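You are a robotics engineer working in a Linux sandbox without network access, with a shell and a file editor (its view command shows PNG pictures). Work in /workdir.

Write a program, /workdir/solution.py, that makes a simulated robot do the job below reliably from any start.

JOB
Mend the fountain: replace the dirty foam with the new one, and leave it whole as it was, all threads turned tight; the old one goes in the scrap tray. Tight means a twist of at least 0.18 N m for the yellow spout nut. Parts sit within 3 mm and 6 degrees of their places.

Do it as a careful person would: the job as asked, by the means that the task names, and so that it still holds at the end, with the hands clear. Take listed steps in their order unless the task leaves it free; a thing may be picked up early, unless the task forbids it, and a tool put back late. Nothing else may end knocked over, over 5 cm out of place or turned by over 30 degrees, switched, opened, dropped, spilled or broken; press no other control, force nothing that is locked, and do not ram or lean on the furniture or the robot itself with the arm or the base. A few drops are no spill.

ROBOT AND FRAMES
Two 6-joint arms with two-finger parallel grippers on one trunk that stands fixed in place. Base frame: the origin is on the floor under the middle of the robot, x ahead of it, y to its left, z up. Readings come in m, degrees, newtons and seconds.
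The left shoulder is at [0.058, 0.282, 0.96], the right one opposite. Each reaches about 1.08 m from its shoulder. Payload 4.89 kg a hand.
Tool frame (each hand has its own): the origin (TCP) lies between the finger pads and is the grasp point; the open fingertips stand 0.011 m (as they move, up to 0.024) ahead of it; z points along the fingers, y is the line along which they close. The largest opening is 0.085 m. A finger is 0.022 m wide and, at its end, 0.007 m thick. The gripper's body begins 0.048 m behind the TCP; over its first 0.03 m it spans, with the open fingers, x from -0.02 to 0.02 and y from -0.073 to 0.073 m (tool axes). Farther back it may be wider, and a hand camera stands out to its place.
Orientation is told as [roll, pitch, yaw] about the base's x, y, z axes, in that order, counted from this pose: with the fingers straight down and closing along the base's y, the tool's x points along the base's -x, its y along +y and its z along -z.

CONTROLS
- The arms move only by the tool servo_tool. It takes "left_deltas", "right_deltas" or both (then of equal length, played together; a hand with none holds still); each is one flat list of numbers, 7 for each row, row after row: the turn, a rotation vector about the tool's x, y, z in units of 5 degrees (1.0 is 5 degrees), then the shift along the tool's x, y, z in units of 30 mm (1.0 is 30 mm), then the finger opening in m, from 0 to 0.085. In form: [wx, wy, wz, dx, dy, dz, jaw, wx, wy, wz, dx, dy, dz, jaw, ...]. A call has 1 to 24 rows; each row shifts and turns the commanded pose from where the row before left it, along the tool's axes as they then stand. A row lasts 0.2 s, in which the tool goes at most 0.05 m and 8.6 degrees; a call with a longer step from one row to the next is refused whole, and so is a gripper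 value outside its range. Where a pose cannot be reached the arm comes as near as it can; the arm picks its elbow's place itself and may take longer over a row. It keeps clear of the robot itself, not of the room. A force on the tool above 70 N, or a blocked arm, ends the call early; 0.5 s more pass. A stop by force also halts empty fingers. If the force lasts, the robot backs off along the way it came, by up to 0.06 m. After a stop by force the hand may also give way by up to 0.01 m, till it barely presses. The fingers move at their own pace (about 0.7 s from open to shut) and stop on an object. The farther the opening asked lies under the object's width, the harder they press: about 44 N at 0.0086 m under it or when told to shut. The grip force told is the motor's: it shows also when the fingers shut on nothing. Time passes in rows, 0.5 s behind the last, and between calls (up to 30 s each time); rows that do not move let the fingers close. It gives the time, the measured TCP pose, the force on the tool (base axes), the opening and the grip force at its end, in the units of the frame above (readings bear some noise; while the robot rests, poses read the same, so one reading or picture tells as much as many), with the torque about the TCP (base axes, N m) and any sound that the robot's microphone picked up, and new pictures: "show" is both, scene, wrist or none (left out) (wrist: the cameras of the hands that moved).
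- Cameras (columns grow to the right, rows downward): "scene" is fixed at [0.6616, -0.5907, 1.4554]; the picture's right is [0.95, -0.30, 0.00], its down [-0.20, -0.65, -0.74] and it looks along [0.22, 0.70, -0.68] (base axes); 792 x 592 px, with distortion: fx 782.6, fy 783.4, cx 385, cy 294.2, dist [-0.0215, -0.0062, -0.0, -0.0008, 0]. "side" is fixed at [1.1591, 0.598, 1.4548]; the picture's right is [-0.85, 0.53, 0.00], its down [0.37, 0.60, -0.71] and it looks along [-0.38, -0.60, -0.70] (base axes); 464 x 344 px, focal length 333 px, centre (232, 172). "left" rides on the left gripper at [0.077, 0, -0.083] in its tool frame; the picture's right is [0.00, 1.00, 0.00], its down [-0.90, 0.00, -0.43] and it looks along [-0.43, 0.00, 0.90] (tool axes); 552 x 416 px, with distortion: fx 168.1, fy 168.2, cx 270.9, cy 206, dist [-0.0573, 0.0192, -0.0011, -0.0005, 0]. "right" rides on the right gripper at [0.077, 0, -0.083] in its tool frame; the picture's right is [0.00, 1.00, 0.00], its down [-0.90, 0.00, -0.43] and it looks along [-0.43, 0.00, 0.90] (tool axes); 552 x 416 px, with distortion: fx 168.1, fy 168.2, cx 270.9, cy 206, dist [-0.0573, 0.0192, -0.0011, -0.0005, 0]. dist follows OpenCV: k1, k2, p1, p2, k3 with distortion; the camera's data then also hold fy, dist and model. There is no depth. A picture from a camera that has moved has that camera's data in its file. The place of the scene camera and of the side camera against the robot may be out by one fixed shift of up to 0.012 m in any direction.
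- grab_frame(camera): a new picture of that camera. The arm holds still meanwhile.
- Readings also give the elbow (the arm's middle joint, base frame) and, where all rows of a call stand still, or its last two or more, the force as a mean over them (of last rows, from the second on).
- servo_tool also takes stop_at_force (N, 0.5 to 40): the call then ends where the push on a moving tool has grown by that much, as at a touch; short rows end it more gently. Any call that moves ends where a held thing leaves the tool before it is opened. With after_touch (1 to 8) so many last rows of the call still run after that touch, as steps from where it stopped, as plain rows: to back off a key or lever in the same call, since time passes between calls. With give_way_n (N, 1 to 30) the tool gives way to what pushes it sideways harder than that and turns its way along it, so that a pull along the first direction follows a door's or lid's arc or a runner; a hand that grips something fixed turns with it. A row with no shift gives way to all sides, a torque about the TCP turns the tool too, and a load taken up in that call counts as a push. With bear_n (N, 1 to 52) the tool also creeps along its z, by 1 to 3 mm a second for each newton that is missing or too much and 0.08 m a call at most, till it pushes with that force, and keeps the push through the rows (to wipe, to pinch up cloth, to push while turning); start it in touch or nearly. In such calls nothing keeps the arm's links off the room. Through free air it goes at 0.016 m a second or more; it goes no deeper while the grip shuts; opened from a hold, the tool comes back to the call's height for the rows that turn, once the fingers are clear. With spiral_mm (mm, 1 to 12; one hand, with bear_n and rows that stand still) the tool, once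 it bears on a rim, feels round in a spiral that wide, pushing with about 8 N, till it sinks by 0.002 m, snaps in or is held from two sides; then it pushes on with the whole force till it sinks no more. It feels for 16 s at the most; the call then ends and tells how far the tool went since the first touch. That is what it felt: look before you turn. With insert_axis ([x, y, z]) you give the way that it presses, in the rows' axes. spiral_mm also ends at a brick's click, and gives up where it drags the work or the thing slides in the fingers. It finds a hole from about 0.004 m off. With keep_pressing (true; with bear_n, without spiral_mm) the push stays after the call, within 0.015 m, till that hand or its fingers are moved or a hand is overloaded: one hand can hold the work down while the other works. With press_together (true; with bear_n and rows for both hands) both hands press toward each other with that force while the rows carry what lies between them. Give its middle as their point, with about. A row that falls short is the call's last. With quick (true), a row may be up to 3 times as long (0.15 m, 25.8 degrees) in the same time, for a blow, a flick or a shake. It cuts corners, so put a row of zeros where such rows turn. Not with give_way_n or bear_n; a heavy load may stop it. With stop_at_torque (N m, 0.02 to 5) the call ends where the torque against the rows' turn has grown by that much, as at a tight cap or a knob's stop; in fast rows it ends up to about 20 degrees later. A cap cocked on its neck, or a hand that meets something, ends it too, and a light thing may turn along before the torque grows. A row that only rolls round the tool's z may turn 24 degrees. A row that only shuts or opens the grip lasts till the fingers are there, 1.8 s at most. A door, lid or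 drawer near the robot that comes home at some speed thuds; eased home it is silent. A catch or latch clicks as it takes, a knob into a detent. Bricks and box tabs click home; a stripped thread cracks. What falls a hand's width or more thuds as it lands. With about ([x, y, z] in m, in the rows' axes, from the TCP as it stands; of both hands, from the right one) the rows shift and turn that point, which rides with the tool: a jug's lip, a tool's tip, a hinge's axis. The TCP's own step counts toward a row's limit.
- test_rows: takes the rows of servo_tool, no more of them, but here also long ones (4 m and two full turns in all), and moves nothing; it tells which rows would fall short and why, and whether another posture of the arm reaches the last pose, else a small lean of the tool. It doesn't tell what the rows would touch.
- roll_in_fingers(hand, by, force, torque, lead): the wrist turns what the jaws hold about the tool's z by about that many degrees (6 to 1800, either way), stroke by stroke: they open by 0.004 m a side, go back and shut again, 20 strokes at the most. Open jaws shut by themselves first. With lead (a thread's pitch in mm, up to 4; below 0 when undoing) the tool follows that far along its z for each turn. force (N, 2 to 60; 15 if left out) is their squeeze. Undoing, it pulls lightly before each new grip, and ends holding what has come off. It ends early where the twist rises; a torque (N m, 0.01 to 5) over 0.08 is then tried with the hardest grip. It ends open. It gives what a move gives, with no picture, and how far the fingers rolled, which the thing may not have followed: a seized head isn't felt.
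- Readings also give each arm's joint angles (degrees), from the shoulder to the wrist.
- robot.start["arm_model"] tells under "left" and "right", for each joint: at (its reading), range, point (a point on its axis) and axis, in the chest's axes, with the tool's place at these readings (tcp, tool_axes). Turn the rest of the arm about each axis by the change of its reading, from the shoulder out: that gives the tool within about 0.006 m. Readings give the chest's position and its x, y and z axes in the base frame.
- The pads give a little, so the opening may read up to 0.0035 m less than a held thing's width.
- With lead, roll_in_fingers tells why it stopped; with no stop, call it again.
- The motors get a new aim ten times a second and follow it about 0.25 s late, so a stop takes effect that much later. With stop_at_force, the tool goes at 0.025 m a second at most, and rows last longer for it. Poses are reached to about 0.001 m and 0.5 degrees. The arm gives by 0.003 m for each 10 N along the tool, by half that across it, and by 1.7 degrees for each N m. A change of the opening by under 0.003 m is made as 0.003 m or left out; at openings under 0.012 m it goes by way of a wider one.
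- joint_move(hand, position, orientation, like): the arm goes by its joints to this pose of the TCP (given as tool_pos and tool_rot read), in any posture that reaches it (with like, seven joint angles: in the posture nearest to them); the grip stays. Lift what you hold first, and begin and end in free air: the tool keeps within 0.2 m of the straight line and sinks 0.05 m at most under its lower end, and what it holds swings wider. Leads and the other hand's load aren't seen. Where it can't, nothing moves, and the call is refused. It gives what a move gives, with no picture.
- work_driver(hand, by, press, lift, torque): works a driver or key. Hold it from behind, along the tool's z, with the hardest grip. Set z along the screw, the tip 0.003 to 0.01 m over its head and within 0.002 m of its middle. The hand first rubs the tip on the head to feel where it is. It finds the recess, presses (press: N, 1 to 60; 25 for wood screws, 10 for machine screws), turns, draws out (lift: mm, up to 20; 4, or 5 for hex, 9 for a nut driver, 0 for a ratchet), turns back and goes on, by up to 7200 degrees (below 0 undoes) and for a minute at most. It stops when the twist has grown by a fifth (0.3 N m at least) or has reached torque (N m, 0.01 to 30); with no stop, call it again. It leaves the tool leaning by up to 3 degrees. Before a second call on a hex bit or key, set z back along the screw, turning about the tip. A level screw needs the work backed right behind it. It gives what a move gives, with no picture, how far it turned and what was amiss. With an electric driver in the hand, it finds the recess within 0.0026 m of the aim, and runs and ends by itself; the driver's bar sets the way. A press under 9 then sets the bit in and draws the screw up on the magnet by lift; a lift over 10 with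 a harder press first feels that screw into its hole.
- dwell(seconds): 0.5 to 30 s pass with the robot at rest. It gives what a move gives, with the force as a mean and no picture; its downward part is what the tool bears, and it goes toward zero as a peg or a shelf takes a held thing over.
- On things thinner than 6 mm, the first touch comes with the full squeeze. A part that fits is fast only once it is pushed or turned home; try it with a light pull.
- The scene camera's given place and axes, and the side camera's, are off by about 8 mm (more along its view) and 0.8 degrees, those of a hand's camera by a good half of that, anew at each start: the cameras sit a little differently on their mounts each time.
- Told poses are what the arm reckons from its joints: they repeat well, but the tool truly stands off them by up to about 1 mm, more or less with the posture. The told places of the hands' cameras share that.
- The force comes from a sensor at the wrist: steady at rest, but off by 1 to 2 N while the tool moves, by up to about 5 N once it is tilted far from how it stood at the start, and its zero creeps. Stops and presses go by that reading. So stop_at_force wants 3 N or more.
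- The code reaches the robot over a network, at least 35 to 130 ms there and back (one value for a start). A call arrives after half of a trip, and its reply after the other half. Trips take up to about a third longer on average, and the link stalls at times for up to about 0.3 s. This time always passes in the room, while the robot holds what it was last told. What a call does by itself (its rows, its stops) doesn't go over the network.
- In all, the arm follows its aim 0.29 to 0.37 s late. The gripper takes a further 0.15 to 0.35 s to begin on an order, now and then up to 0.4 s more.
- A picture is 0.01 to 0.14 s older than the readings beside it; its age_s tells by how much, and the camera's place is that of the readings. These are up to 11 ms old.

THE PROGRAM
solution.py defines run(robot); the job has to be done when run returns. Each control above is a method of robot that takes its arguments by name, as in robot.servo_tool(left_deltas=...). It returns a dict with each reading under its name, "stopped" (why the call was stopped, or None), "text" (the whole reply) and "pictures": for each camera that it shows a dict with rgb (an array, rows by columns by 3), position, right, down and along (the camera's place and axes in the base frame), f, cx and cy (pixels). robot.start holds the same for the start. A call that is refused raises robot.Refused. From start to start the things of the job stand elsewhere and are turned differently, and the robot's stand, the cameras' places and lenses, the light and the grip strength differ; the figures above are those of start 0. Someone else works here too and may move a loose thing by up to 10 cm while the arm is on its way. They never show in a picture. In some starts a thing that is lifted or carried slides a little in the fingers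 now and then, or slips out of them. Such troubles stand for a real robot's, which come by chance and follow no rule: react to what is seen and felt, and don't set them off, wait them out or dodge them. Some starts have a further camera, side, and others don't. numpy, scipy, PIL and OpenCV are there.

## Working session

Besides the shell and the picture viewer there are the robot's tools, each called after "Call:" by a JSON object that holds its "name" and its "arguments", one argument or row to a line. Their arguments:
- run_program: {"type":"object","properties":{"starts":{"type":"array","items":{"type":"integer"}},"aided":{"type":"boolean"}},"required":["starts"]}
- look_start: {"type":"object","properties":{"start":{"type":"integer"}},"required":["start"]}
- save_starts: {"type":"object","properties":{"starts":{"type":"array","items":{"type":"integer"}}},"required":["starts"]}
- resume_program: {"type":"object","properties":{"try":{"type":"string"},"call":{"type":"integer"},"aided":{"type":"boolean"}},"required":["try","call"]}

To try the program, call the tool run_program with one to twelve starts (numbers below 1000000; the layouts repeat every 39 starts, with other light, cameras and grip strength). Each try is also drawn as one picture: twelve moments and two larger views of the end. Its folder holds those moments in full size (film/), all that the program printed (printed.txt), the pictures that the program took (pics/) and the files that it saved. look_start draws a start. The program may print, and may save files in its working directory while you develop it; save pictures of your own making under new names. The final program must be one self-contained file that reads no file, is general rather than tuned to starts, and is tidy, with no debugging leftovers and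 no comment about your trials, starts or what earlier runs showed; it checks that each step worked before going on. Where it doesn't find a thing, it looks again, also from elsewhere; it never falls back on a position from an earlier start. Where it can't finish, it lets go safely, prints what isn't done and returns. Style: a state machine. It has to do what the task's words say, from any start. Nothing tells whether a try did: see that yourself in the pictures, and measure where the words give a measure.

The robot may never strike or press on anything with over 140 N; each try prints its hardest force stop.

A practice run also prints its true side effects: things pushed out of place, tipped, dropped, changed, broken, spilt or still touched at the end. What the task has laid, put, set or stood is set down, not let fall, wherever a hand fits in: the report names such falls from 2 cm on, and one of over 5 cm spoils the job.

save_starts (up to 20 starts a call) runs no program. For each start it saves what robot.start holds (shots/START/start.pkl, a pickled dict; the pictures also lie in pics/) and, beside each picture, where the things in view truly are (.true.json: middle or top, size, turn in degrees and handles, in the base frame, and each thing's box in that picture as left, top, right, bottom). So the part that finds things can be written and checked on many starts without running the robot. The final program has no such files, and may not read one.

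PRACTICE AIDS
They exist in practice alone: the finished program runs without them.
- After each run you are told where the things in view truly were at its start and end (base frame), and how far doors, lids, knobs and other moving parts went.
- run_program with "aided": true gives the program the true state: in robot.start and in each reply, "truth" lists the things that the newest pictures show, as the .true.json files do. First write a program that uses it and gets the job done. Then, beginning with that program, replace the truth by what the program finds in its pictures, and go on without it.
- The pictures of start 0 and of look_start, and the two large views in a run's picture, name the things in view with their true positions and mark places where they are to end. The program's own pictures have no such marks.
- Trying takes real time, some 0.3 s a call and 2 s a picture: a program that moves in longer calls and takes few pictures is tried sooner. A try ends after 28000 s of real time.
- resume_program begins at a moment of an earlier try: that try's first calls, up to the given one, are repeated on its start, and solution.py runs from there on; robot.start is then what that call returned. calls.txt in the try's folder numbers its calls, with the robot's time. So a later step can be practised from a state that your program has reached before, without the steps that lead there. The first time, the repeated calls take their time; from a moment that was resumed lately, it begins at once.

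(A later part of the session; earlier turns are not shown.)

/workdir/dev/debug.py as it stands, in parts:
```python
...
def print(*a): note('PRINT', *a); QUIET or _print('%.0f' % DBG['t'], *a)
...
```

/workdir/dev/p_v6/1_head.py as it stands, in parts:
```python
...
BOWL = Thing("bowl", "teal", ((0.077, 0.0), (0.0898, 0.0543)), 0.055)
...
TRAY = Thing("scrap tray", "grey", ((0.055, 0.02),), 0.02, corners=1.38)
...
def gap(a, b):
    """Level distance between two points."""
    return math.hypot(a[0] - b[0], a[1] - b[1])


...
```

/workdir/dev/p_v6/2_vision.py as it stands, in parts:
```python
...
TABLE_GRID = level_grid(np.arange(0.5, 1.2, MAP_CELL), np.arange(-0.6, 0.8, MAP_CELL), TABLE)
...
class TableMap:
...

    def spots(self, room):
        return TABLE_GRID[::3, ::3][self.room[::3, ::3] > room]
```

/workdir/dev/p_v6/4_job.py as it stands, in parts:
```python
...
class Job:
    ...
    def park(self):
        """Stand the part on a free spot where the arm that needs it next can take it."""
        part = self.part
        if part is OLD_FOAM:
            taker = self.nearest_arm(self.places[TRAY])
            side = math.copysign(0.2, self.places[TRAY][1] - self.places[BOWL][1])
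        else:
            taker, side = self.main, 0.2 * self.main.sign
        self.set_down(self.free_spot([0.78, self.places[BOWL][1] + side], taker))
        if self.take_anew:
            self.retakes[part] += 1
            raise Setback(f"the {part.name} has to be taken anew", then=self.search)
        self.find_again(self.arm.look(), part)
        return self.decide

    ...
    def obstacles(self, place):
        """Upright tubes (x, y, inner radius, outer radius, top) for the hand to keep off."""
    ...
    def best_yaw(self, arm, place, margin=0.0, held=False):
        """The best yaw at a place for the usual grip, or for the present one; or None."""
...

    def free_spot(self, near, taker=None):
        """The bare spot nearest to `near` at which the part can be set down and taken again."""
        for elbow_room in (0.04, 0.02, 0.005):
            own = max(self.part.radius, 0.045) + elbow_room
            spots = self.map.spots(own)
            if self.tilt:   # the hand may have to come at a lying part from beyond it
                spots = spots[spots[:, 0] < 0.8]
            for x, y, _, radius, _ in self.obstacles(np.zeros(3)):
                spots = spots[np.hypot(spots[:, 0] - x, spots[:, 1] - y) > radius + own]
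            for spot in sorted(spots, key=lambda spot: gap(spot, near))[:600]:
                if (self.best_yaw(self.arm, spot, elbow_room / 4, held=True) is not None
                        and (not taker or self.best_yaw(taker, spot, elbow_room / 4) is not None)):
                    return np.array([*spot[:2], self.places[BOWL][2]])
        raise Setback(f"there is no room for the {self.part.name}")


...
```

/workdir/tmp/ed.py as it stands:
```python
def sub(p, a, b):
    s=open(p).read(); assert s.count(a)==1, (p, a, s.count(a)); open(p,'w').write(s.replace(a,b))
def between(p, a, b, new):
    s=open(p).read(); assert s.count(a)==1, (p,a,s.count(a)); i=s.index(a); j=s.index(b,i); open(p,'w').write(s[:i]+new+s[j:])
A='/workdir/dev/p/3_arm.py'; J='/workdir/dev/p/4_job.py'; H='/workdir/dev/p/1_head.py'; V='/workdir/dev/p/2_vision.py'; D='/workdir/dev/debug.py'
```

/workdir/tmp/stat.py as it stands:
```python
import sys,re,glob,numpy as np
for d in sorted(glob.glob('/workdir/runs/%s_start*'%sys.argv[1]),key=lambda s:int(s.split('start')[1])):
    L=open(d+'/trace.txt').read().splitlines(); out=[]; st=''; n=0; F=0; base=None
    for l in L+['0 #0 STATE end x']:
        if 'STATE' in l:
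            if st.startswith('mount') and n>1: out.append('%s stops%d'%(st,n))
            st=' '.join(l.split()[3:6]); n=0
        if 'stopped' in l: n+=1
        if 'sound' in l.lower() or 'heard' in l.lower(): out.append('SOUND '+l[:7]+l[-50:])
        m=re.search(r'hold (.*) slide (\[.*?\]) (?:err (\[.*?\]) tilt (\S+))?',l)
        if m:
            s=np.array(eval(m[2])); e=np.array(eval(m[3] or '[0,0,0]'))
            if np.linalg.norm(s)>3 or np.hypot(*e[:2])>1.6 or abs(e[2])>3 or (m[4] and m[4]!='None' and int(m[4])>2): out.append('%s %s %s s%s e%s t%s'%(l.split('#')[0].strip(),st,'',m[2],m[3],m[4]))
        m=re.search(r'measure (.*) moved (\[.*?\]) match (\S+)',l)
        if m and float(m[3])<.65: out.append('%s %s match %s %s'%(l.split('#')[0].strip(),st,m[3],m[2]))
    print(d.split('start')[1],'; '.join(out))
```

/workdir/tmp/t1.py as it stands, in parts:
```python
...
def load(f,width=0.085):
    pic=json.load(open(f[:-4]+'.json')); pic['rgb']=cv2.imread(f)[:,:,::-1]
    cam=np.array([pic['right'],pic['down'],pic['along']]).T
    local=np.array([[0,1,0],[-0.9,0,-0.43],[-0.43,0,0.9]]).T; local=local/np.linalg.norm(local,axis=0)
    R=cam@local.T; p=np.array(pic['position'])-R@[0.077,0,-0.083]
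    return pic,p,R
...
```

View /workdir/tmp/old.png

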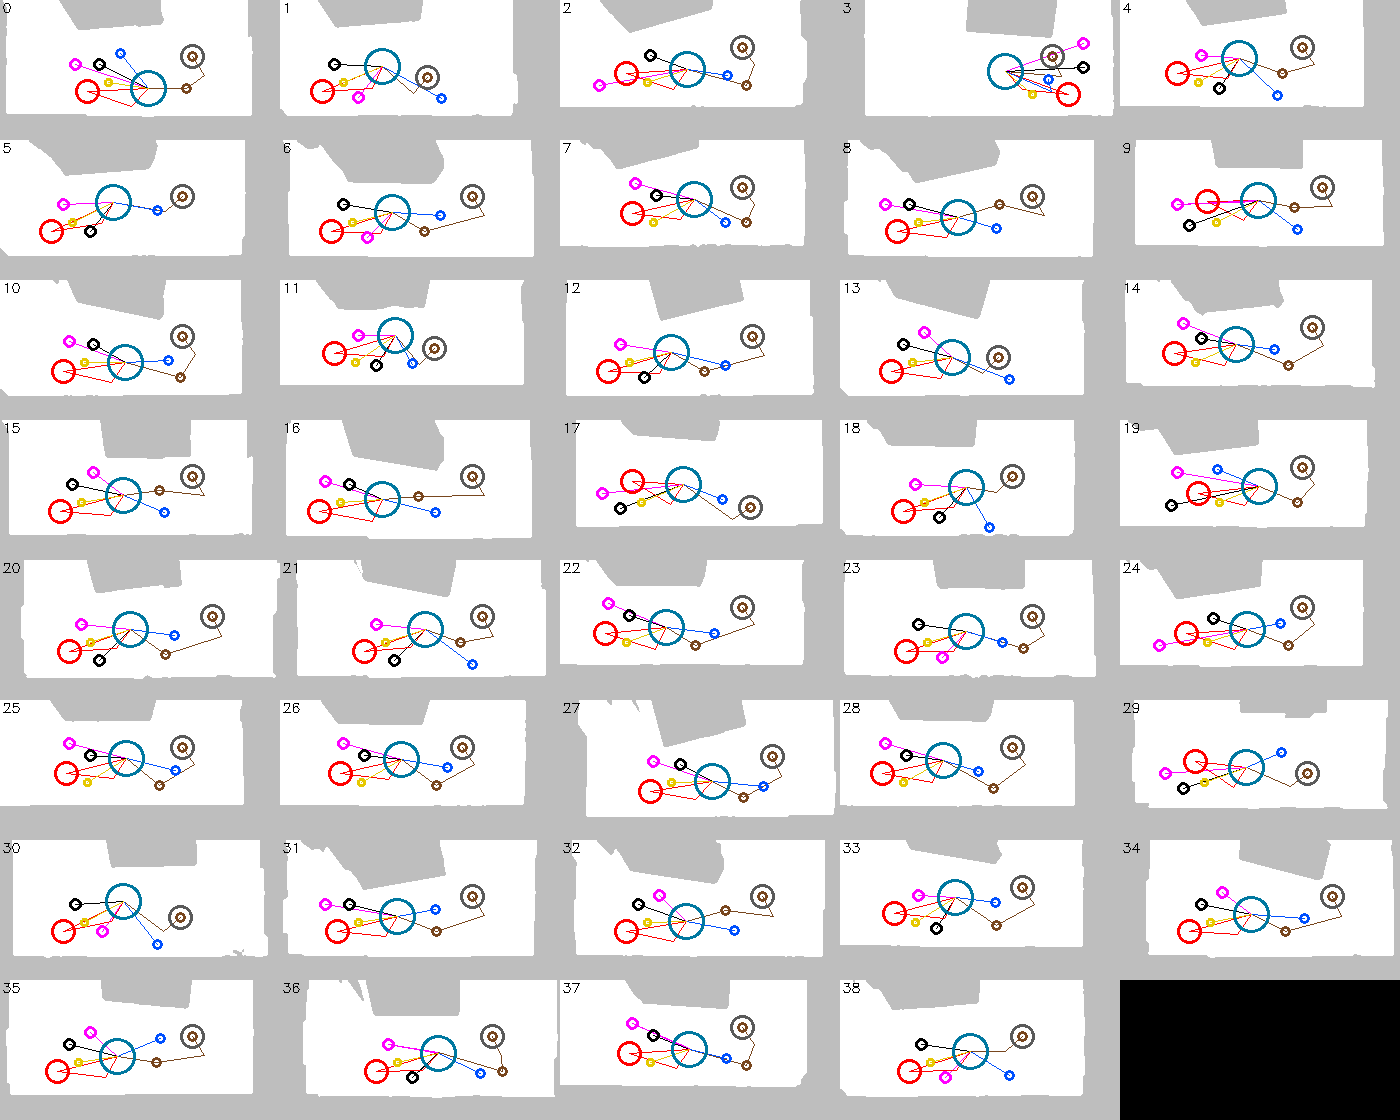

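```bash
cd /workdir/tmp; cat > e2.py <<'EOF'
from ed import *
sub(J,'''            taker, side = self.main, 0.2 * self.main.sign
''','''            # The parts that stay off longest stand farthest out.
            taker, side = self.main, (0.12 + 0.06 * len(self.stack)) * self.main.sign
''')
sub(J,'''    def free_spot(self, near, taker=None):
        """The bare spot nearest to `near` at which the part can be set down and taken again."""
''','''    def overhang(self, spots):
        """How far the part would hang over another on its way between the bowl and each spot."""
        ways, worst = (spots - self.places[BOWL])[:, :2], np.zeros(len(spots))
        for thing, at in self.places.items():
            if thing not in (BOWL, TRAY, self.part):
                there = (at - self.places[BOWL])[:2]
                share = np.clip(ways @ there / (ways ** 2).sum(1), 0, 1)
                beside = np.linalg.norm(ways * share[:, None] - there, axis=1)
                worst = np.maximum(worst, thing.radius + self.part.radius + 0.015 - beside)
        return worst

    def free_spot(self, near, taker=None):
        """A bare spot close to `near` at which the part can be set down and taken again."""
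''')
sub(J,'''            for spot in sorted(spots, key=lambda spot: gap(spot, near))[:600]:
''','''            cost = np.linalg.norm(spots[:, :2] - near[:2], axis=1) + 4 * self.overhang(spots)
            for spot in spots[np.argsort(cost)[:600]]:
''')
EOF
python e2.py; time OMP_NUM_THREADS=1 OPENBLAS_NUM_THREADS=1 python mock2.py new
```

```text
layouts 39 not clean [] maxD 0.807
crossings [(('cage', 'cartridge'), 18), (('dirty foam', 'new foam'), 14), (('cage', 'dish'), 2), (('new foam', 'cage'), 1), (('dish', 'dirty foam'), 1)]
mean carry 3.00
real	0m22.167s
user	0m41.933s
sys	0m1.023s
```

View /workdir/tmp/new.png

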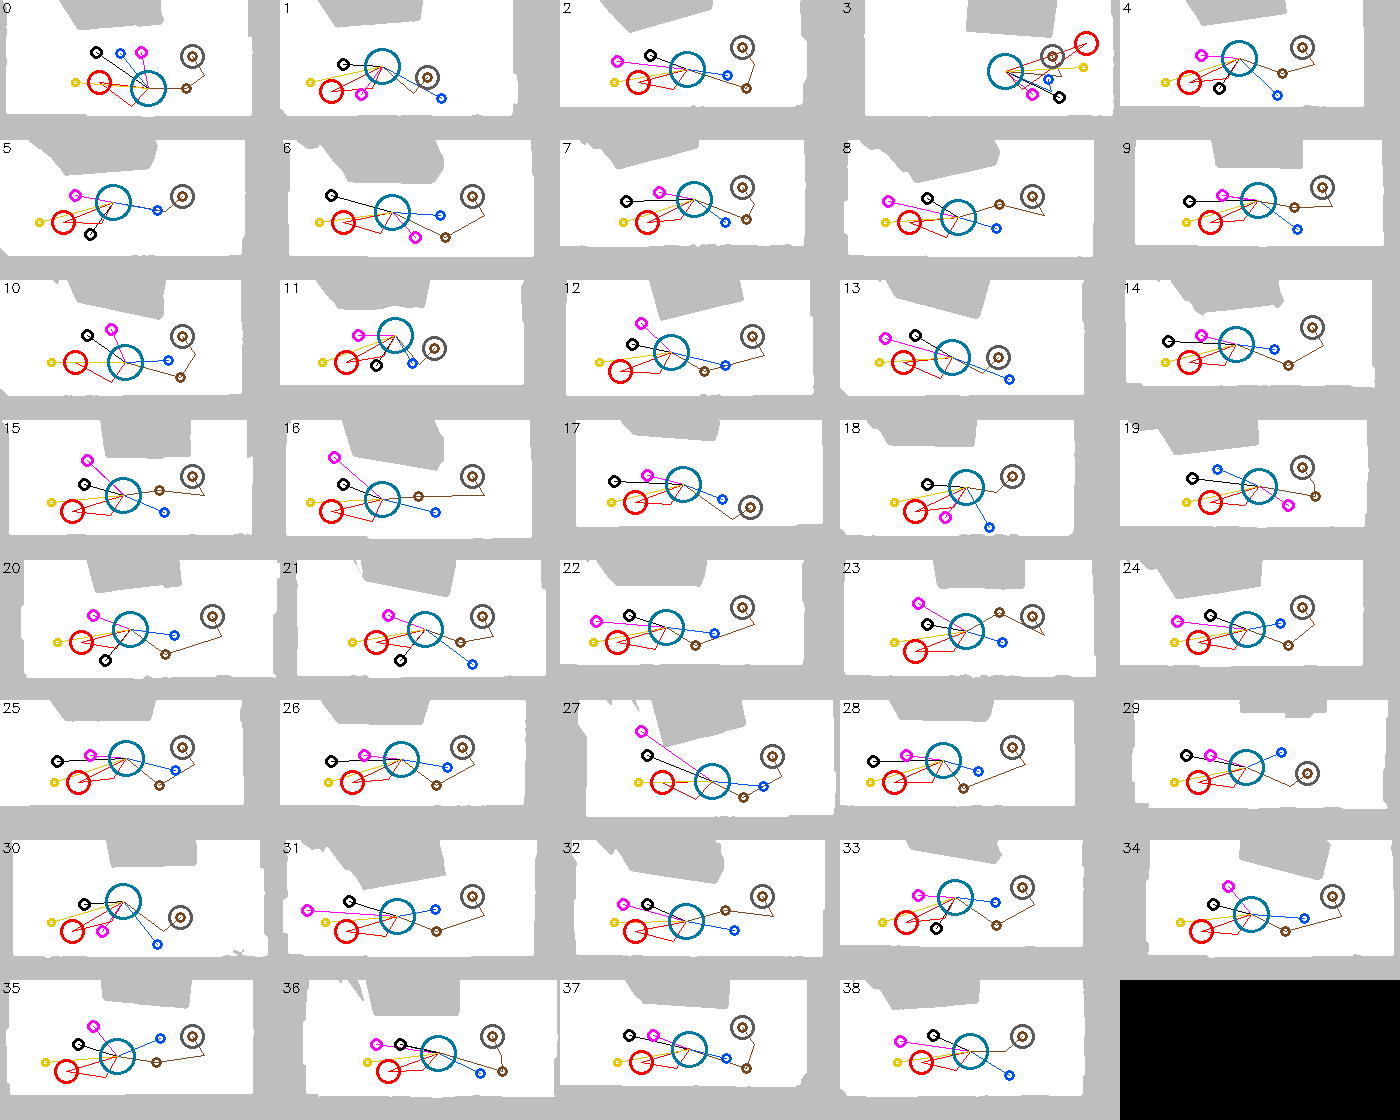

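```bash
cd /workdir/tmp; cat > stat.py.txt <<'EOF'
EOF
rm stat.py.txt; cat > plans.py <<'EOF'
import pickle,sys,numpy as np
from collections import Counter
MAPS=pickle.load(open('maps.pkl','rb'))
for name in sys.argv[1:]:
    R=pickle.load(open(name+'.pkl','rb')); wall=[]; room={}; xs=[]
    for r in R:
        rm,W=MAPS[r['i']]
        P=np.vstack([np.linspace(a,b,15) for n,a,b in r['ways']])
        d=np.linalg.norm(P[:,None,:2]-W[None,:,:2],axis=2).min()
        b=np.linalg.norm(r['first']['bowl'][:2]-W[:,:2],axis=1).min()
        wall.append((round(d,3),r['i'],round(b,3)))
        for n,p in r['spots']: room.setdefault(n,[]).append(rm[int(round((p[0]-.5)/.005)),int(round((p[1]+.6)/.005))]); xs.append(p[0]*(n!='dirty foam'))
    print(name,'cross',Counter(o[:2] for r in R for o in r['over']).most_common())
    print('  wall',[tuple(map(float,w)) for w in sorted(wall)[:5]],'max x %.3f'%max(xs),'unclean',[r['i'] for r in R if len(r['said'])!=2])
    print('  room',{k:'%.3f/%.3f'%(min(v),np.median(v)) for k,v in room.items()})
EOF
python plans.py old new
cat > e3.py <<'EOF'
from ed import *
sub(V,'''    def spots(self, room):
        return TABLE_GRID[::3, ::3][self.room[::3, ::3] > room]
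''','''    def spots(self):
        """Spots all over the table, and the bare room round each."""
        return TABLE_GRID[::3, ::3].reshape(-1, 3), self.room[::3, ::3].ravel()
''')
between(J,'''        for elbow_room in (0.04, 0.02, 0.005):''','''                if (self.best_yaw(self.arm, spot, elbow_room''','''        spots, room = self.map.spots()
        cost = (np.linalg.norm(spots[:, :2] - near[:2], axis=1)
                + 3 * self.overhang(spots) + 3 * np.maximum(0.16 - room, 0))
        for x, y, _, radius, _ in self.obstacles(np.zeros(3)):
            room = np.minimum(room, np.hypot(spots[:, 0] - x, spots[:, 1] - y) - radius)
        if self.tilt:   # the hand may have to come at a lying part from beyond it
            room = room * (spots[:, 0] < 0.8)
        for elbow_room in (0.04, 0.02, 0.005):
            free = room > max(self.part.radius, 0.045) + elbow_room
            for spot in spots[free][np.argsort(cost[free])[:600]]:
''')
sub(J,'''share = np.clip(ways @ there / (ways ** 2).sum(1), 0, 1)''','''share = np.clip(ways @ there / ((ways ** 2).sum(1) + 1e-9), 0, 1)''')
EOF
python e3.py; OMP_NUM_THREADS=1 OPENBLAS_NUM_THREADS=1 python mock2.py new2; python plans.py new2
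```

```text
old cross [(('dish', 'spout nut'), 76), (('cage', 'cartridge'), 26), (('dirty foam', 'new foam'), 17), (('cage', 'dish'), 12), (('cartridge', 'spout nut'), 8), (('cage', 'spout nut'), 6), (('cartridge', 'dish'), 4), (('dish', 'new foam'), 1), (('cartridge', 'new foam'), 1), (('cage', 'dirty foam'), 1), (('cage', 'new foam'), 1)]
  wall [(0.077, 14.0, 0.174), (0.083, 3.0, 0.183), (0.09, 19.0, 0.205), (0.09, 31.0, 0.157), (0.091, 27.0, 0.225)] max x 0.980 unclean []
  room {'spout nut': '0.110/0.167', 'dish': '0.105/0.125', 'cartridge': '0.090/0.137', 'cage': '0.088/0.135', 'dirty foam': '0.086/0.160'}
new cross [(('cage', 'cartridge'), 18), (('dirty foam', 'new foam'), 14), (('cage', 'dish'), 2), (('new foam', 'cage'), 1), (('dish', 'dirty foam'), 1)]
  wall [(0.015, 27.0, 0.225), (0.07, 16.0, 0.188), (0.079, 31.0, 0.157), (0.081, 15.0, 0.185), (0.085, 12.0, 0.163)] max x 1.040 unclean []
  room {'spout nut': '0.115/0.157', 'dish': '0.115/0.125', 'cartridge': '0.086/0.154', 'cage': '0.088/0.140', 'dirty foam': '0.090/0.160'}
layouts 39 not clean [] maxD 0.807
crossings [(('dirty foam', 'new foam'), 16), (('cartridge', 'dish'), 14), (('cage', 'dish'), 6), (('cage', 'cartridge'), 6), (('dirty foam', 'cage'), 3), (('cartridge', 'spout nut'), 2), (('cage', 'new foam'), 1), (('new foam', 'cartridge'), 1), (('dish', 'dirty foam'), 1)]
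mean carry 3.14
new2 cross [(('dirty foam', 'new foam'), 16), (('cartridge', 'dish'), 14), (('cage', 'dish'), 6), (('cage', 'cartridge'), 6), (('dirty foam', 'cage'), 3), (('cartridge', 'spout nut'), 2), (('cage', 'new foam'), 1), (('new foam', 'cartridge'), 1), (('dish', 'dirty foam'), 1)]
  wall [(0.056, 31.0, 0.157), (0.062, 6.0, 0.146), (0.074, 3.0, 0.183), (0.076, 27.0, 0.225), (0.078, 14.0, 0.174)] max x 1.040 unclean []
  room {'spout nut': '0.157/0.165', 'dish': '0.150/0.167', 'cartridge': '0.110/0.165', 'cage': '0.085/0.140', 'dirty foam': '0.085/0.170'}
```

View /workdir/tmp/new2.png

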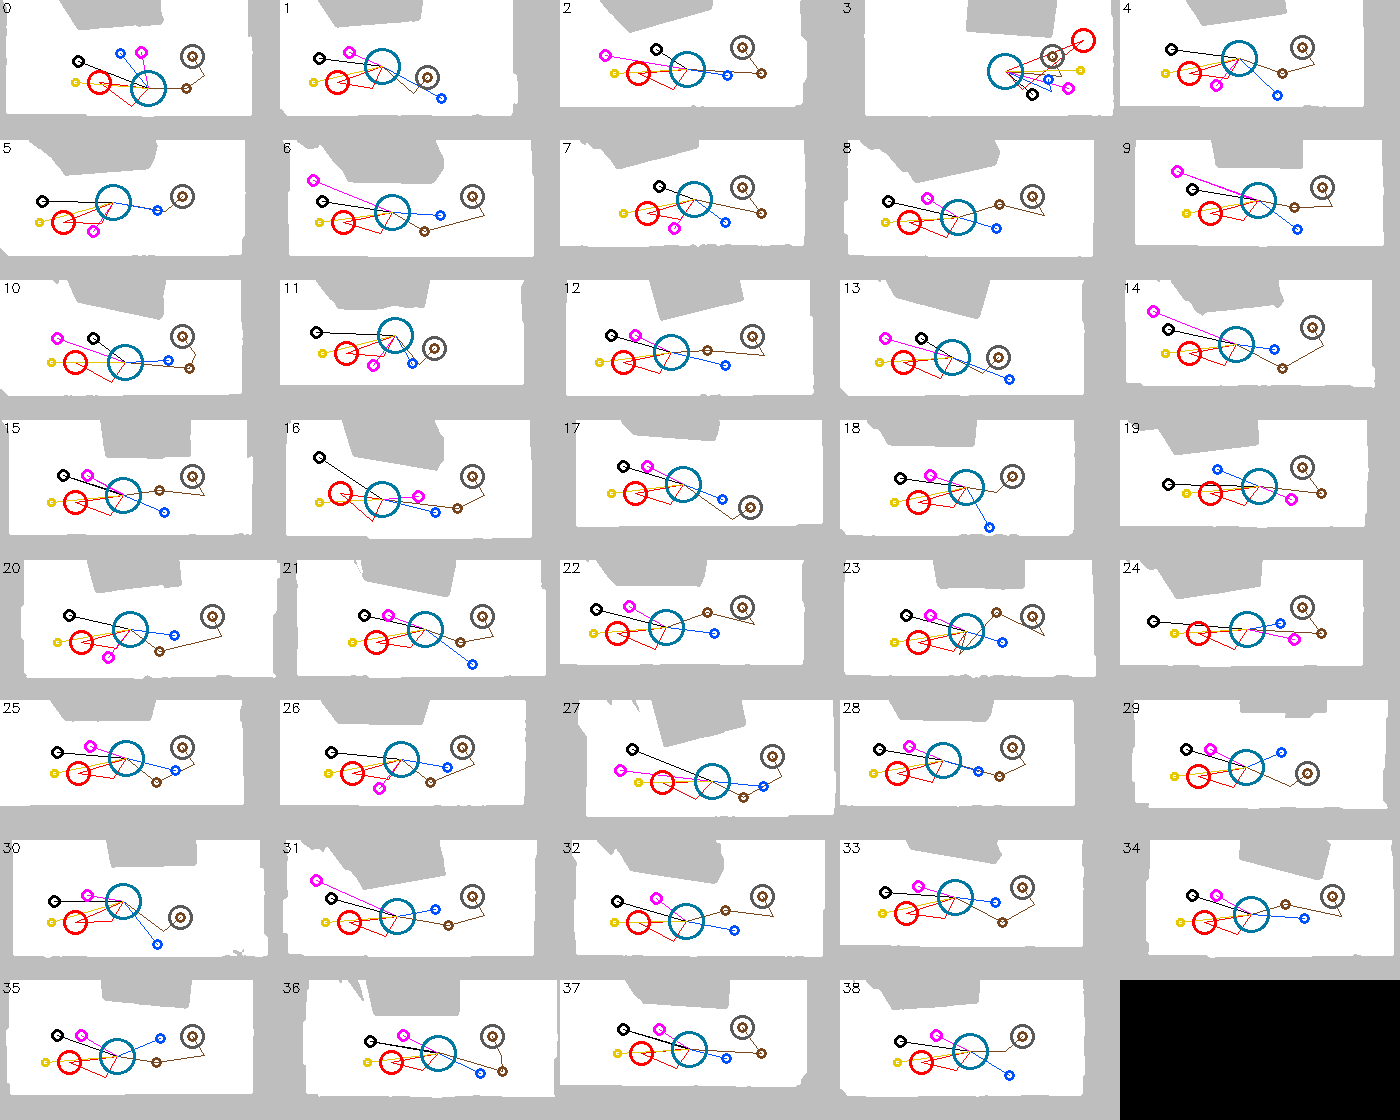

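```bash
cd /workdir/tmp; cat > e4.py <<'EOF'
from ed import *
between(J,'''    def overhang(self, spots):''','''    def free_spot(''','''    def overhang(self, spots):
        """How much too near to other things the part would pass from the bowl to each spot."""
        keep_off = [(x, y, 0.13) for x, y, _ in self.map.walls[::5]]
        keep_off += [(*at[:2], thing.radius + self.part.radius + 0.015)
                     for thing, at in self.places.items() if thing not in (BOWL, TRAY, self.part)]
        ways, worst = (spots - self.places[BOWL])[:, :2], np.zeros(len(spots))
        for x, y, wanted in keep_off:
            there = (x, y) - self.places[BOWL][:2]
            share = np.clip(ways @ there / ((ways ** 2).sum(1) + 1e-9), 0, 1)
            beside = np.linalg.norm(ways * share[:, None] - there, axis=1)
            worst = np.maximum(worst, wanted - beside)
        return worst

''')
EOF
python e4.py; export OMP_NUM_THREADS=1 OPENBLAS_NUM_THREADS=1; J=../dev/p/4_job.py; cp $J j_base.py
v(){ sed -e "s/3 \* self.overhang(spots) + 3 \* np.maximum(0.16 - room, 0)/$2 * self.overhang(spots) + $3 * np.maximum($4 - room, 0)/" -e "s/(0.12 + 0.06 \* len/($5 + $6 * len/" j_base.py > $J; python mock2.py $1 | tail -1; python plans.py $1; }
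v a 3 3 0.16 0.12 0.06; v b 3 2 0.14 0.12 0.06; v c 4 2 0.13 0.12 0.06; v d 3 2 0.14 0.12 0.07; v e 2 1 0.14 0.12 0.06; cp j_base.py $J
```

```text
mean carry 3.11
a cross [(('cartridge', 'dish'), 22), (('dirty foam', 'new foam'), 19), (('cage', 'cartridge'), 8), (('cage', 'dish'), 6), (('dirty foam', 'cage'), 4), (('cartridge', 'spout nut'), 2), (('cage', 'new foam'), 1), (('new foam', 'cartridge'), 1), (('dish', 'dirty foam'), 1)]
  wall [(0.078, 14.0, 0.174), (0.084, 27.0, 0.225), (0.091, 19.0, 0.205), (0.095, 3.0, 0.183), (0.096, 31.0, 0.157)] max x 1.040 unclean []
  room {'spout nut': '0.157/0.165', 'dish': '0.135/0.167', 'cartridge': '0.110/0.168', 'cage': '0.085/0.140', 'dirty foam': '0.085/0.170'}
mean carry 3.06
b cross [(('dirty foam', 'new foam'), 15), (('cartridge', 'dish'), 14), (('cage', 'cartridge'), 8), (('dirty foam', 'dish'), 2), (('cage', 'dish'), 2), (('dirty foam', 'cage'), 2), (('dish', 'new foam'), 1), (('new foam', 'cartridge'), 1)]
  wall [(0.087, 8.0, 0.208), (0.091, 19.0, 0.205), (0.095, 3.0, 0.183), (0.095, 24.0, 0.202), (0.096, 31.0, 0.157)] max x 0.950 unclean []
  room {'spout nut': '0.135/0.157', 'dish': '0.135/0.165', 'cartridge': '0.110/0.161', 'cage': '0.085/0.130', 'dirty foam': '0.085/0.170'}
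mean carry 3.04
c cross [(('dirty foam', 'new foam'), 14), (('cage', 'cartridge'), 10), (('cartridge', 'dish'), 10), (('dirty foam', 'cage'), 3), (('cage', 'dish'), 2), (('dish', 'new foam'), 1), (('new foam', 'cartridge'), 1)]
  wall [(0.087, 8.0, 0.208), (0.091, 14.0, 0.174), (0.091, 19.0, 0.205), (0.095, 3.0, 0.183), (0.095, 24.0, 0.202)] max x 0.935 unclean []
  room {'spout nut': '0.125/0.157', 'dish': '0.105/0.165', 'cartridge': '0.110/0.163', 'cage': '0.085/0.133', 'dirty foam': '0.085/0.170'}
mean carry 3.06
d cross [(('dirty foam', 'new foam'), 15), (('cage', 'dish'), 12), (('cage', 'cartridge'), 10), (('dirty foam', 'dish'), 2), (('cartridge', 'dish'), 2), (('dish', 'new foam'), 1), (('new foam', 'cartridge'), 1), (('cage', 'dirty foam'), 1), (('dirty foam', 'cage'), 1)]
  wall [(0.091, 19.0, 0.205), (0.092, 3.0, 0.183), (0.1, 8.0, 0.208), (0.1, 31.0, 0.157), (0.101, 15.0, 0.185)] max x 0.965 unclean []
  room {'spout nut': '0.135/0.145', 'dish': '0.135/0.165', 'cartridge': '0.090/0.160', 'cage': '0.085/0.119', 'dirty foam': '0.085/0.165'}
mean carry 3.03
e cross [(('dirty foam', 'new foam'), 14), (('cartridge', 'dish'), 12), (('cage', 'cartridge'), 6), (('dirty foam', 'cage'), 3), (('dish', 'new foam'), 1), (('new foam', 'cartridge'), 1), (('cage', 'dirty foam'), 1)]
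  wall [(0.087, 8.0, 0.208), (0.091, 14.0, 0.174), (0.091, 19.0, 0.205), (0.095, 3.0, 0.183), (0.095, 24.0, 0.202)] max x 0.965 unclean []
  room {'spout nut': '0.120/0.160', 'dish': '0.105/0.165', 'cartridge': '0.090/0.159', 'cage': '0.085/0.130', 'dirty foam': '0.085/0.165'}
```

```bash
cd /workdir/tmp; J=../dev/p/4_job.py; sed -e "s/3 \* self.overhang(spots) + 3 \* np.maximum(0.16 - room, 0)/3 * self.overhang(spots) + 2 * np.maximum(0.14 - room, 0)/" j_base.py > $J
python - <<'EOF'
from ed import *
sub(J,'''        cost = (np.linalg.norm(spots[:, :2] - near[:2], axis=1)
''','''        # A part that slips should land on bare table, and well inside its edge.
        cost = (np.linalg.norm(spots[:, :2] - near[:2], axis=1)
''')
EOF
OMP_NUM_THREADS=1 OPENBLAS_NUM_THREADS=1 python mock2.py b; cd ..; ./build.sh final; awk 'length>100' solution.py; diff dev/solution_039.py solution.py
```

```text
layouts 39 not clean [] maxD 0.807
crossings [(('dirty foam', 'new foam'), 15), (('cartridge', 'dish'), 14), (('cage', 'cartridge'), 8), (('dirty foam', 'dish'), 2), (('cage', 'dish'), 2), (('dirty foam', 'cage'), 2), (('dish', 'new foam'), 1), (('new foam', 'cartridge'), 1)]
mean carry 3.06
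1388 solution.py
450,451c450,452
<     def spots(self, room):
<         return TABLE_GRID[::3, ::3][self.room[::3, ::3] > room]
---
>     def spots(self):
>         """Spots all over the table, and the bare room round each."""
>         return TABLE_GRID[::3, ::3].reshape(-1, 3), self.room[::3, ::3].ravel()
869c870,871
<             taker, side = self.main, 0.2 * self.main.sign
---
>             # The parts that stay off longest stand farthest out.
>             taker, side = self.main, (0.12 + 0.06 * len(self.stack)) * self.main.sign
1352a1355,1367
>     def overhang(self, spots):
>         """How much too near to other things the part would pass from the bowl to each spot."""
>         keep_off = [(x, y, 0.13) for x, y, _ in self.map.walls[::5]]
>         keep_off += [(*at[:2], thing.radius + self.part.radius + 0.015)
>                      for thing, at in self.places.items() if thing not in (BOWL, TRAY, self.part)]
>         ways, worst = (spots - self.places[BOWL])[:, :2], np.zeros(len(spots))
>         for x, y, wanted in keep_off:
>             there = (x, y) - self.places[BOWL][:2]
>             share = np.clip(ways @ there / ((ways ** 2).sum(1) + 1e-9), 0, 1)
>             beside = np.linalg.norm(ways * share[:, None] - there, axis=1)
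>             worst = np.maximum(worst, wanted - beside)
>         return worst
> 
1354c1369,1377
<         """The bare spot nearest to `near` at which the part can be set down and taken again."""
---
>         """A bare spot close to `near` at which the part can be set down and taken again."""
>         spots, room = self.map.spots()
>         # A part that slips should land on bare table, and well inside its edge.
>         cost = (np.linalg.norm(spots[:, :2] - near[:2], axis=1)
>                 + 3 * self.overhang(spots) + 2 * np.maximum(0.14 - room, 0))
>         for x, y, _, radius, _ in self.obstacles(np.zeros(3)):
>             room = np.minimum(room, np.hypot(spots[:, 0] - x, spots[:, 1] - y) - radius)
>         if self.tilt:   # the hand may have to come at a lying part from beyond it
>             room = room * (spots[:, 0] < 0.8)
1356,1362c1379,1380
<             own = max(self.part.radius, 0.045) + elbow_room
<             spots = self.map.spots(own)
<             if self.tilt:   # the hand may have to come at a lying part from beyond it
<                 spots = spots[spots[:, 0] < 0.8]
<             for x, y, _, radius, _ in self.obstacles(np.zeros(3)):
<                 spots = spots[np.hypot(spots[:, 0] - x, spots[:, 1] - y) > radius + own]
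<             for spot in sorted(spots, key=lambda spot: gap(spot, near))[:600]:
---
>             free = room > max(self.part.radius, 0.045) + elbow_room
>             for spot in spots[free][np.argsort(cost[free])[:600]]:
```

Call:
{"name": "run_program", "arguments": {
  "starts": [8058,9012,9009,9025,9028,9033,9039,9040,9041,9043,9044,9045],
  "aided": false
}}

```text
start 8058: the program ran to its end; ended at 702 s after 375 calls; force stops 0; side effects: none; picture: runs/041_start8058/film.png
truly, at the start (base frame, m): dog fountain bowl middle [0.852, 0.161, 0.806], turned -145.0 degrees; new foam middle [0.881, -0.004, 0.754], turned 88.0 degrees; white strainer cage middle [0.852, 0.161, 0.787], turned -145.0 degrees; black carbon cartridge middle [0.852, 0.161, 0.816], turned -145.0 degrees; cream drinking dish middle [0.852, 0.161, 0.842], turned -145.0 degrees; yellow spout nut middle [0.852, 0.161, 0.872], turned -145.0 degrees; dirty foam middle [0.852, 0.161, 0.784], turned -145.0 degrees; scrap tray top [0.965, -0.11, 0.744], turned -90.0 degrees
truly, at the end (base frame, m): dog fountain bowl middle [0.853, 0.16, 0.806], turned -146.0 degrees; new foam middle [0.853, 0.16, 0.784], turned 98.0 degrees; white strainer cage middle [0.853, 0.16, 0.787], turned -145.0 degrees; black carbon cartridge middle [0.853, 0.16, 0.816], turned -144.0 degrees; cream drinking dish middle [0.854, 0.16, 0.842], turned -147.0 degrees; yellow spout nut middle [0.853, 0.16, 0.872], turned -57.0 degrees; dirty foam middle [0.965, -0.108, 0.758], turned -164.0 degrees; scrap tray top [0.965, -0.11, 0.744], turned -90.0 degrees
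The spout nut is turned tight to 0.31 N m.
The fountain is whole, and the dirty foam is in the tray.

start 9012: the program ran to its end; ended at 730 s after 381 calls; force stops 0; side effects: none; picture: runs/041_start9012/film.png
truly, at the start (base frame, m): dog fountain bowl middle [0.842, -0.029, 0.806], turned -118.0 degrees; new foam middle [0.8, -0.242, 0.754], turned -8.0 degrees; white strainer cage middle [0.842, -0.029, 0.787], turned -118.0 degrees; black carbon cartridge middle [0.842, -0.029, 0.816], turned -118.0 degrees; cream drinking dish middle [0.842, -0.029, 0.842], turned -118.0 degrees; yellow spout nut middle [0.842, -0.029, 0.872], turned -118.0 degrees; dirty foam middle [0.842, -0.029, 0.784], turned -118.0 degrees; scrap tray top [0.915, -0.26, 0.744], turned -90.0 degrees
truly, at the end (base frame, m): dog fountain bowl middle [0.841, -0.03, 0.806], turned -118.0 degrees; new foam middle [0.841, -0.03, 0.784], turned 7.0 degrees; white strainer cage middle [0.841, -0.03, 0.787], turned -119.0 degrees; black carbon cartridge middle [0.842, -0.029, 0.816], turned -120.0 degrees; cream drinking dish middle [0.842, -0.03, 0.842], turned -121.0 degrees; yellow spout nut middle [0.841, -0.03, 0.872], turned -24.0 degrees; dirty foam middle [0.916, -0.262, 0.758], turned -135.0 degrees; scrap tray top [0.915, -0.26, 0.744], turned -90.0 degrees
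lift: the right arm stopped: stopped in row 7 (right hand): the held thing left the tool; the commanded pose is now the measured one
pick: the new foam has been moved
The spout nut is turned tight to 0.27 N m.
The fountain is whole, and the dirty foam is in the tray.

start 9009: the program ran to its end; ended at 719 s after 408 calls; force stops 0; side effects: none; picture: runs/041_start9009/film.png
truly, at the start (base frame, m): dog fountain bowl middle [0.757, 0.059, 0.806], turned -96.0 degrees; new foam middle [0.934, 0.197, 0.754], turned 178.0 degrees; white strainer cage middle [0.757, 0.059, 0.787], turned -96.0 degrees; black carbon cartridge middle [0.757, 0.059, 0.816], turned -96.0 degrees; cream drinking dish middle [0.757, 0.059, 0.842], turned -96.0 degrees; yellow spout nut middle [0.757, 0.059, 0.872], turned -96.0 degrees; dirty foam middle [0.757, 0.059, 0.784], turned -96.0 degrees; scrap tray top [0.915, -0.16, 0.744], turned -90.0 degrees
truly, at the end (base frame, m): dog fountain bowl middle [0.758, 0.058, 0.806], turned -96.0 degrees; new foam middle [0.757, 0.059, 0.784], turned 170.0 degrees; white strainer cage middle [0.758, 0.059, 0.787], turned -95.0 degrees; black carbon cartridge middle [0.757, 0.058, 0.816], turned -96.0 degrees; cream drinking dish middle [0.758, 0.059, 0.842], turned -92.0 degrees; yellow spout nut middle [0.758, 0.058, 0.872], turned -13.0 degrees; dirty foam middle [0.912, -0.161, 0.758], turned -111.0 degrees; scrap tray top [0.915, -0.16, 0.744], turned -90.0 degrees
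lift: the left arm stopped: stopped in row 6 (left hand): the held thing left the tool; the commanded pose is now the measured one
The spout nut is turned tight to 0.26 N m.
The fountain is whole, and the dirty foam is in the tray.

start 9025: the program ran to its end; ended at 717 s after 365 calls; force stops 0; side effects: none; picture: runs/041_start9025/film.png
truly, at the start (base frame, m): dog fountain bowl middle [0.802, 0.289, 0.806], turned -57.0 degrees; new foam middle [0.737, 0.023, 0.754], turned -54.0 degrees; white strainer cage middle [0.802, 0.289, 0.787], turned -57.0 degrees; black carbon cartridge middle [0.802, 0.289, 0.816], turned -57.0 degrees; cream drinking dish middle [0.802, 0.289, 0.842], turned -57.0 degrees; yellow spout nut middle [0.802, 0.289, 0.872], turned -57.0 degrees; dirty foam middle [0.802, 0.289, 0.784], turned -57.0 degrees; scrap tray top [0.915, -0.16, 0.744], turned -90.0 degrees
truly, at the end (base frame, m): dog fountain bowl middle [0.802, 0.289, 0.806], turned -57.0 degrees; new foam middle [0.802, 0.289, 0.784], turned -29.0 degrees; white strainer cage middle [0.802, 0.29, 0.787], turned -59.0 degrees; black carbon cartridge middle [0.802, 0.29, 0.816], turned -60.0 degrees; cream drinking dish middle [0.802, 0.289, 0.842], turned -59.0 degrees; yellow spout nut middle [0.802, 0.289, 0.872], turned 40.0 degrees; dirty foam middle [0.913, -0.157, 0.758], turned -89.0 degrees; scrap tray top [0.915, -0.16, 0.744], turned -90.0 degrees
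The spout nut is turned tight to 0.27 N m.
The fountain is whole, and the dirty foam is in the tray.

start 9028: the program ran to its end; ended at 827 s after 425 calls; force stops 0; side effects: none; picture: runs/041_start9028/film.png
truly, at the start (base frame, m): dog fountain bowl middle [0.866, 0.104, 0.806], turned -99.0 degrees; new foam middle [0.955, 0.315, 0.754], turned -44.0 degrees; white strainer cage middle [0.866, 0.104, 0.787], turned -99.0 degrees; black carbon cartridge middle [0.866, 0.104, 0.816], turned -99.0 degrees; cream drinking dish middle [0.866, 0.104, 0.842], turned -99.0 degrees; yellow spout nut middle [0.866, 0.104, 0.872], turned -99.0 degrees; dirty foam middle [0.866, 0.104, 0.784], turned -99.0 degrees; scrap tray top [0.965, -0.11, 0.744], turned -90.0 degrees
truly, at the end (base frame, m): dog fountain bowl middle [0.865, 0.103, 0.806], turned -99.0 degrees; new foam middle [0.866, 0.104, 0.784], turned -64.0 degrees; white strainer cage middle [0.865, 0.104, 0.787], turned -101.0 degrees; black carbon cartridge middle [0.865, 0.104, 0.816], turned -111.0 degrees; cream drinking dish middle [0.866, 0.104, 0.842], turned -105.0 degrees; yellow spout nut middle [0.865, 0.103, 0.872], turned -7.0 degrees; dirty foam middle [0.964, -0.108, 0.758], turned -97.0 degrees; scrap tray top [0.965, -0.11, 0.744], turned -90.0 degrees
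lift: the right arm stopped: stopped in row 9 (right hand): the held thing left the tool; the commanded pose is now the measured one
park: the cartridge has to be taken anew
The spout nut is turned tight to 0.29 N m.
The fountain is whole, and the dirty foam is in the tray.

start 9033: the program ran to its end; ended at 693 s after 381 calls; force stops 0; side effects: none; picture: runs/041_start9033/film.png
truly, at the start (base frame, m): dog fountain bowl middle [0.852, 0.161, 0.806], turned -145.0 degrees; new foam middle [0.881, -0.004, 0.754], turned 88.0 degrees; white strainer cage middle [0.852, 0.161, 0.787], turned -145.0 degrees; black carbon cartridge middle [0.852, 0.161, 0.816], turned -145.0 degrees; cream drinking dish middle [0.852, 0.161, 0.842], turned -145.0 degrees; yellow spout nut middle [0.852, 0.161, 0.872], turned -145.0 degrees; dirty foam middle [0.852, 0.161, 0.784], turned -145.0 degrees; scrap tray top [0.965, -0.11, 0.744], turned -90.0 degrees
truly, at the end (base frame, m): dog fountain bowl middle [0.853, 0.16, 0.806], turned -145.0 degrees; new foam middle [0.853, 0.16, 0.784], turned 100.0 degrees; white strainer cage middle [0.853, 0.161, 0.787], turned -145.0 degrees; black carbon cartridge middle [0.853, 0.16, 0.816], turned -143.0 degrees; cream drinking dish middle [0.853, 0.161, 0.842], turned -146.0 degrees; yellow spout nut middle [0.853, 0.16, 0.872], turned -52.0 degrees; dirty foam middle [0.967, -0.109, 0.758], turned -162.0 degrees; scrap tray top [0.965, -0.11, 0.744], turned -90.0 degrees
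The spout nut is turned tight to 0.29 N m.
The fountain is whole, and the dirty foam is in the tray.

start 9039: the program ran to its end; ended at 669 s after 349 calls; force stops 0; side effects: none; picture: runs/041_start9039/film.png
truly, at the start (base frame, m): dog fountain bowl middle [0.892, 0.181, 0.806], turned -124.0 degrees; new foam middle [0.676, 0.015, 0.754], turned 113.0 degrees; white strainer cage middle [0.892, 0.181, 0.787], turned -124.0 degrees; cream drinking dish middle [0.892, 0.181, 0.842], turned -124.0 degrees; yellow spout nut middle [0.892, 0.181, 0.872], turned -124.0 degrees; dirty foam middle [0.892, 0.181, 0.784], turned -124.0 degrees; scrap tray top [0.811, -0.103, 0.744], turned 88.0 degrees; scrap tray middle [0.811, -0.103, 0.75], turned 88.0 degrees
truly, at the end (base frame, m): dog fountain bowl middle [0.892, 0.181, 0.806], turned -124.0 degrees; new foam middle [0.891, 0.181, 0.784], turned 129.0 degrees; white strainer cage middle [0.891, 0.181, 0.787], turned -125.0 degrees; black carbon cartridge middle [0.892, 0.18, 0.816], turned -126.0 degrees; cream drinking dish middle [0.892, 0.182, 0.842], turned -127.0 degrees; yellow spout nut middle [0.892, 0.181, 0.872], turned -42.0 degrees; dirty foam middle [0.81, -0.1, 0.758], turned -147.0 degrees; scrap tray top [0.811, -0.103, 0.744], turned 88.0 degrees
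The spout nut is turned tight to 0.29 N m.
The fountain is whole, and the dirty foam is in the tray.

start 9040: the program ran to its end; ended at 735 s after 385 calls; force stops 0; side effects: none; picture: runs/041_start9040/film.png
truly, at the start (base frame, m): dog fountain bowl middle [0.819, 0.211, 0.806], turned -107.0 degrees; new foam middle [0.851, 0.025, 0.754], turned -65.0 degrees; white strainer cage middle [0.819, 0.211, 0.787], turned -107.0 degrees; black carbon cartridge middle [0.819, 0.211, 0.816], turned -107.0 degrees; cream drinking dish middle [0.819, 0.211, 0.842], turned -107.0 degrees; yellow spout nut middle [0.819, 0.211, 0.872], turned -107.0 degrees; dirty foam middle [0.819, 0.211, 0.784], turned -107.0 degrees; scrap tray top [0.915, -0.16, 0.744], turned -90.0 degrees
truly, at the end (base frame, m): dog fountain bowl middle [0.819, 0.21, 0.806], turned -107.0 degrees; new foam middle [0.819, 0.211, 0.784], turned -54.0 degrees; white strainer cage middle [0.819, 0.21, 0.787], turned -105.0 degrees; black carbon cartridge middle [0.819, 0.211, 0.816], turned -107.0 degrees; cream drinking dish middle [0.819, 0.211, 0.842], turned -108.0 degrees; yellow spout nut middle [0.819, 0.21, 0.872], turned -13.0 degrees; dirty foam middle [0.915, -0.159, 0.758], turned -134.0 degrees; scrap tray top [0.915, -0.16, 0.744], turned -90.0 degrees
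The spout nut is turned tight to 0.28 N m.
The fountain is whole, and the dirty foam is in the tray.

start 9041: the program ran to its end; ended at 768 s after 403 calls; force stops 0; side effects: none; picture: runs/041_start9041/film.png
truly, at the start (base frame, m): dog fountain bowl middle [0.792, 0.166, 0.806], turned -150.0 degrees; new foam middle [0.745, -0.074, 0.754], turned 100.0 degrees; white strainer cage middle [0.792, 0.166, 0.787], turned -150.0 degrees; black carbon cartridge middle [0.792, 0.166, 0.816], turned -150.0 degrees; cream drinking dish middle [0.792, 0.166, 0.842], turned -150.0 degrees; yellow spout nut middle [0.792, 0.166, 0.872], turned -150.0 degrees; dirty foam middle [0.792, 0.166, 0.784], turned -150.0 degrees; scrap tray top [0.915, -0.21, 0.744], turned -90.0 degrees
truly, at the end (base frame, m): dog fountain bowl middle [0.792, 0.166, 0.806], turned -150.0 degrees; new foam middle [0.792, 0.166, 0.784], turned 116.0 degrees; white strainer cage middle [0.792, 0.166, 0.787], turned -143.0 degrees; black carbon cartridge middle [0.793, 0.165, 0.816], turned -141.0 degrees; cream drinking dish middle [0.793, 0.166, 0.842], turned -151.0 degrees; yellow spout nut middle [0.792, 0.166, 0.872], turned -43.0 degrees; dirty foam middle [0.916, -0.211, 0.758], turned -173.0 degrees; scrap tray top [0.915, -0.21, 0.744], turned -90.0 degrees
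lift: the left arm stopped: stopped in row 6 (left hand): the held thing left the tool; the commanded pose is now the measured one
park: the cartridge has to be taken anew
The spout nut is turned tight to 0.29 N m.
The fountain is whole, and the dirty foam is in the tray.

start 9043: the program ran to its end; ended at 712 s after 380 calls; force stops 0; side effects: none; picture: runs/041_start9043/film.png
truly, at the start (base frame, m): dog fountain bowl middle [0.827, 0.141, 0.806], turned -102.0 degrees; new foam middle [0.807, -0.122, 0.754], turned 3.0 degrees; white strainer cage middle [0.827, 0.141, 0.787], turned -102.0 degrees; black carbon cartridge middle [0.827, 0.141, 0.816], turned -102.0 degrees; cream drinking dish middle [0.827, 0.141, 0.842], turned -102.0 degrees; yellow spout nut middle [0.827, 0.141, 0.872], turned -102.0 degrees; dirty foam middle [0.827, 0.141, 0.784], turned -102.0 degrees; scrap tray top [0.915, -0.26, 0.744], turned -90.0 degrees; scrap tray middle [0.915, -0.26, 0.75], turned -90.0 degrees
truly, at the end (base frame, m): dog fountain bowl middle [0.826, 0.141, 0.806], turned -103.0 degrees; new foam middle [0.827, 0.141, 0.784], turned 20.0 degrees; white strainer cage middle [0.826, 0.141, 0.787], turned -105.0 degrees; black carbon cartridge middle [0.826, 0.141, 0.816], turned -110.0 degrees; cream drinking dish middle [0.827, 0.142, 0.842], turned -105.0 degrees; yellow spout nut middle [0.826, 0.141, 0.872], turned -24.0 degrees; dirty foam middle [0.917, -0.26, 0.758], turned -136.0 degrees; scrap tray top [0.915, -0.26, 0.744], turned -90.0 degrees
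pick: the spout nut has been moved
The spout nut is turned tight to 0.26 N m.
The fountain is whole, and the dirty foam is in the tray.

start 9044: the program ran to its end; ended at 710 s after 386 calls; force stops 0; side effects: none; picture: runs/041_start9044/film.png
truly, at the start (base frame, m): dog fountain bowl middle [0.816, 0.212, 0.806], turned -27.0 degrees; new foam middle [0.905, -0.003, 0.754], turned 90.0 degrees; white strainer cage middle [0.816, 0.212, 0.787], turned -27.0 degrees; black carbon cartridge middle [0.816, 0.212, 0.816], turned -27.0 degrees; cream drinking dish middle [0.816, 0.212, 0.842], turned -27.0 degrees; yellow spout nut middle [0.816, 0.212, 0.872], turned -27.0 degrees; dirty foam middle [0.816, 0.212, 0.784], turned -27.0 degrees; scrap tray top [0.915, -0.16, 0.744], turned -90.0 degrees; scrap tray middle [0.915, -0.16, 0.75], turned -90.0 degrees
truly, at the end (base frame, m): dog fountain bowl middle [0.816, 0.211, 0.806], turned -27.0 degrees; new foam middle [0.817, 0.211, 0.784], turned 104.0 degrees; white strainer cage middle [0.816, 0.211, 0.787], turned -31.0 degrees; black carbon cartridge middle [0.816, 0.211, 0.816], turned -28.0 degrees; cream drinking dish middle [0.816, 0.212, 0.842], turned -32.0 degrees; yellow spout nut middle [0.816, 0.211, 0.872], turned 66.0 degrees; dirty foam middle [0.914, -0.161, 0.758], turned -59.0 degrees; scrap tray top [0.915, -0.16, 0.744], turned -90.0 degrees
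pick: the cartridge has been moved
The spout nut is turned tight to 0.29 N m.
The fountain is whole, and the dirty foam is in the tray.

start 9045: the program ran to its end; ended at 721 s after 396 calls; force stops 0; side effects: none; picture: runs/041_start9045/film.png
truly, at the start (base frame, m): dog fountain bowl middle [0.835, 0.006, 0.806], turned -111.0 degrees; new foam middle [0.731, -0.204, 0.754], turned -87.0 degrees; white strainer cage middle [0.835, 0.006, 0.787], turned -111.0 degrees; black carbon cartridge middle [0.835, 0.006, 0.816], turned -111.0 degrees; cream drinking dish middle [0.835, 0.006, 0.842], turned -111.0 degrees; yellow spout nut middle [0.835, 0.006, 0.872], turned -111.0 degrees; dirty foam middle [0.835, 0.006, 0.784], turned -111.0 degrees; scrap tray top [0.915, -0.26, 0.744], turned -90.0 degrees
truly, at the end (base frame, m): dog fountain bowl middle [0.835, 0.006, 0.806], turned -111.0 degrees; new foam middle [0.835, 0.006, 0.784], turned -75.0 degrees; white strainer cage middle [0.835, 0.005, 0.787], turned -113.0 degrees; black carbon cartridge middle [0.836, 0.006, 0.816], turned -113.0 degrees; cream drinking dish middle [0.836, 0.006, 0.842], turned -113.0 degrees; yellow spout nut middle [0.835, 0.006, 0.872], turned -16.0 degrees; dirty foam middle [0.916, -0.263, 0.758], turned -125.0 degrees; scrap tray top [0.915, -0.26, 0.744], turned -90.0 degrees
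pick: the dirty foam has been moved
The spout nut is turned tight to 0.27 N m.
The fountain is whole, and the dirty foam is in the tray.
```

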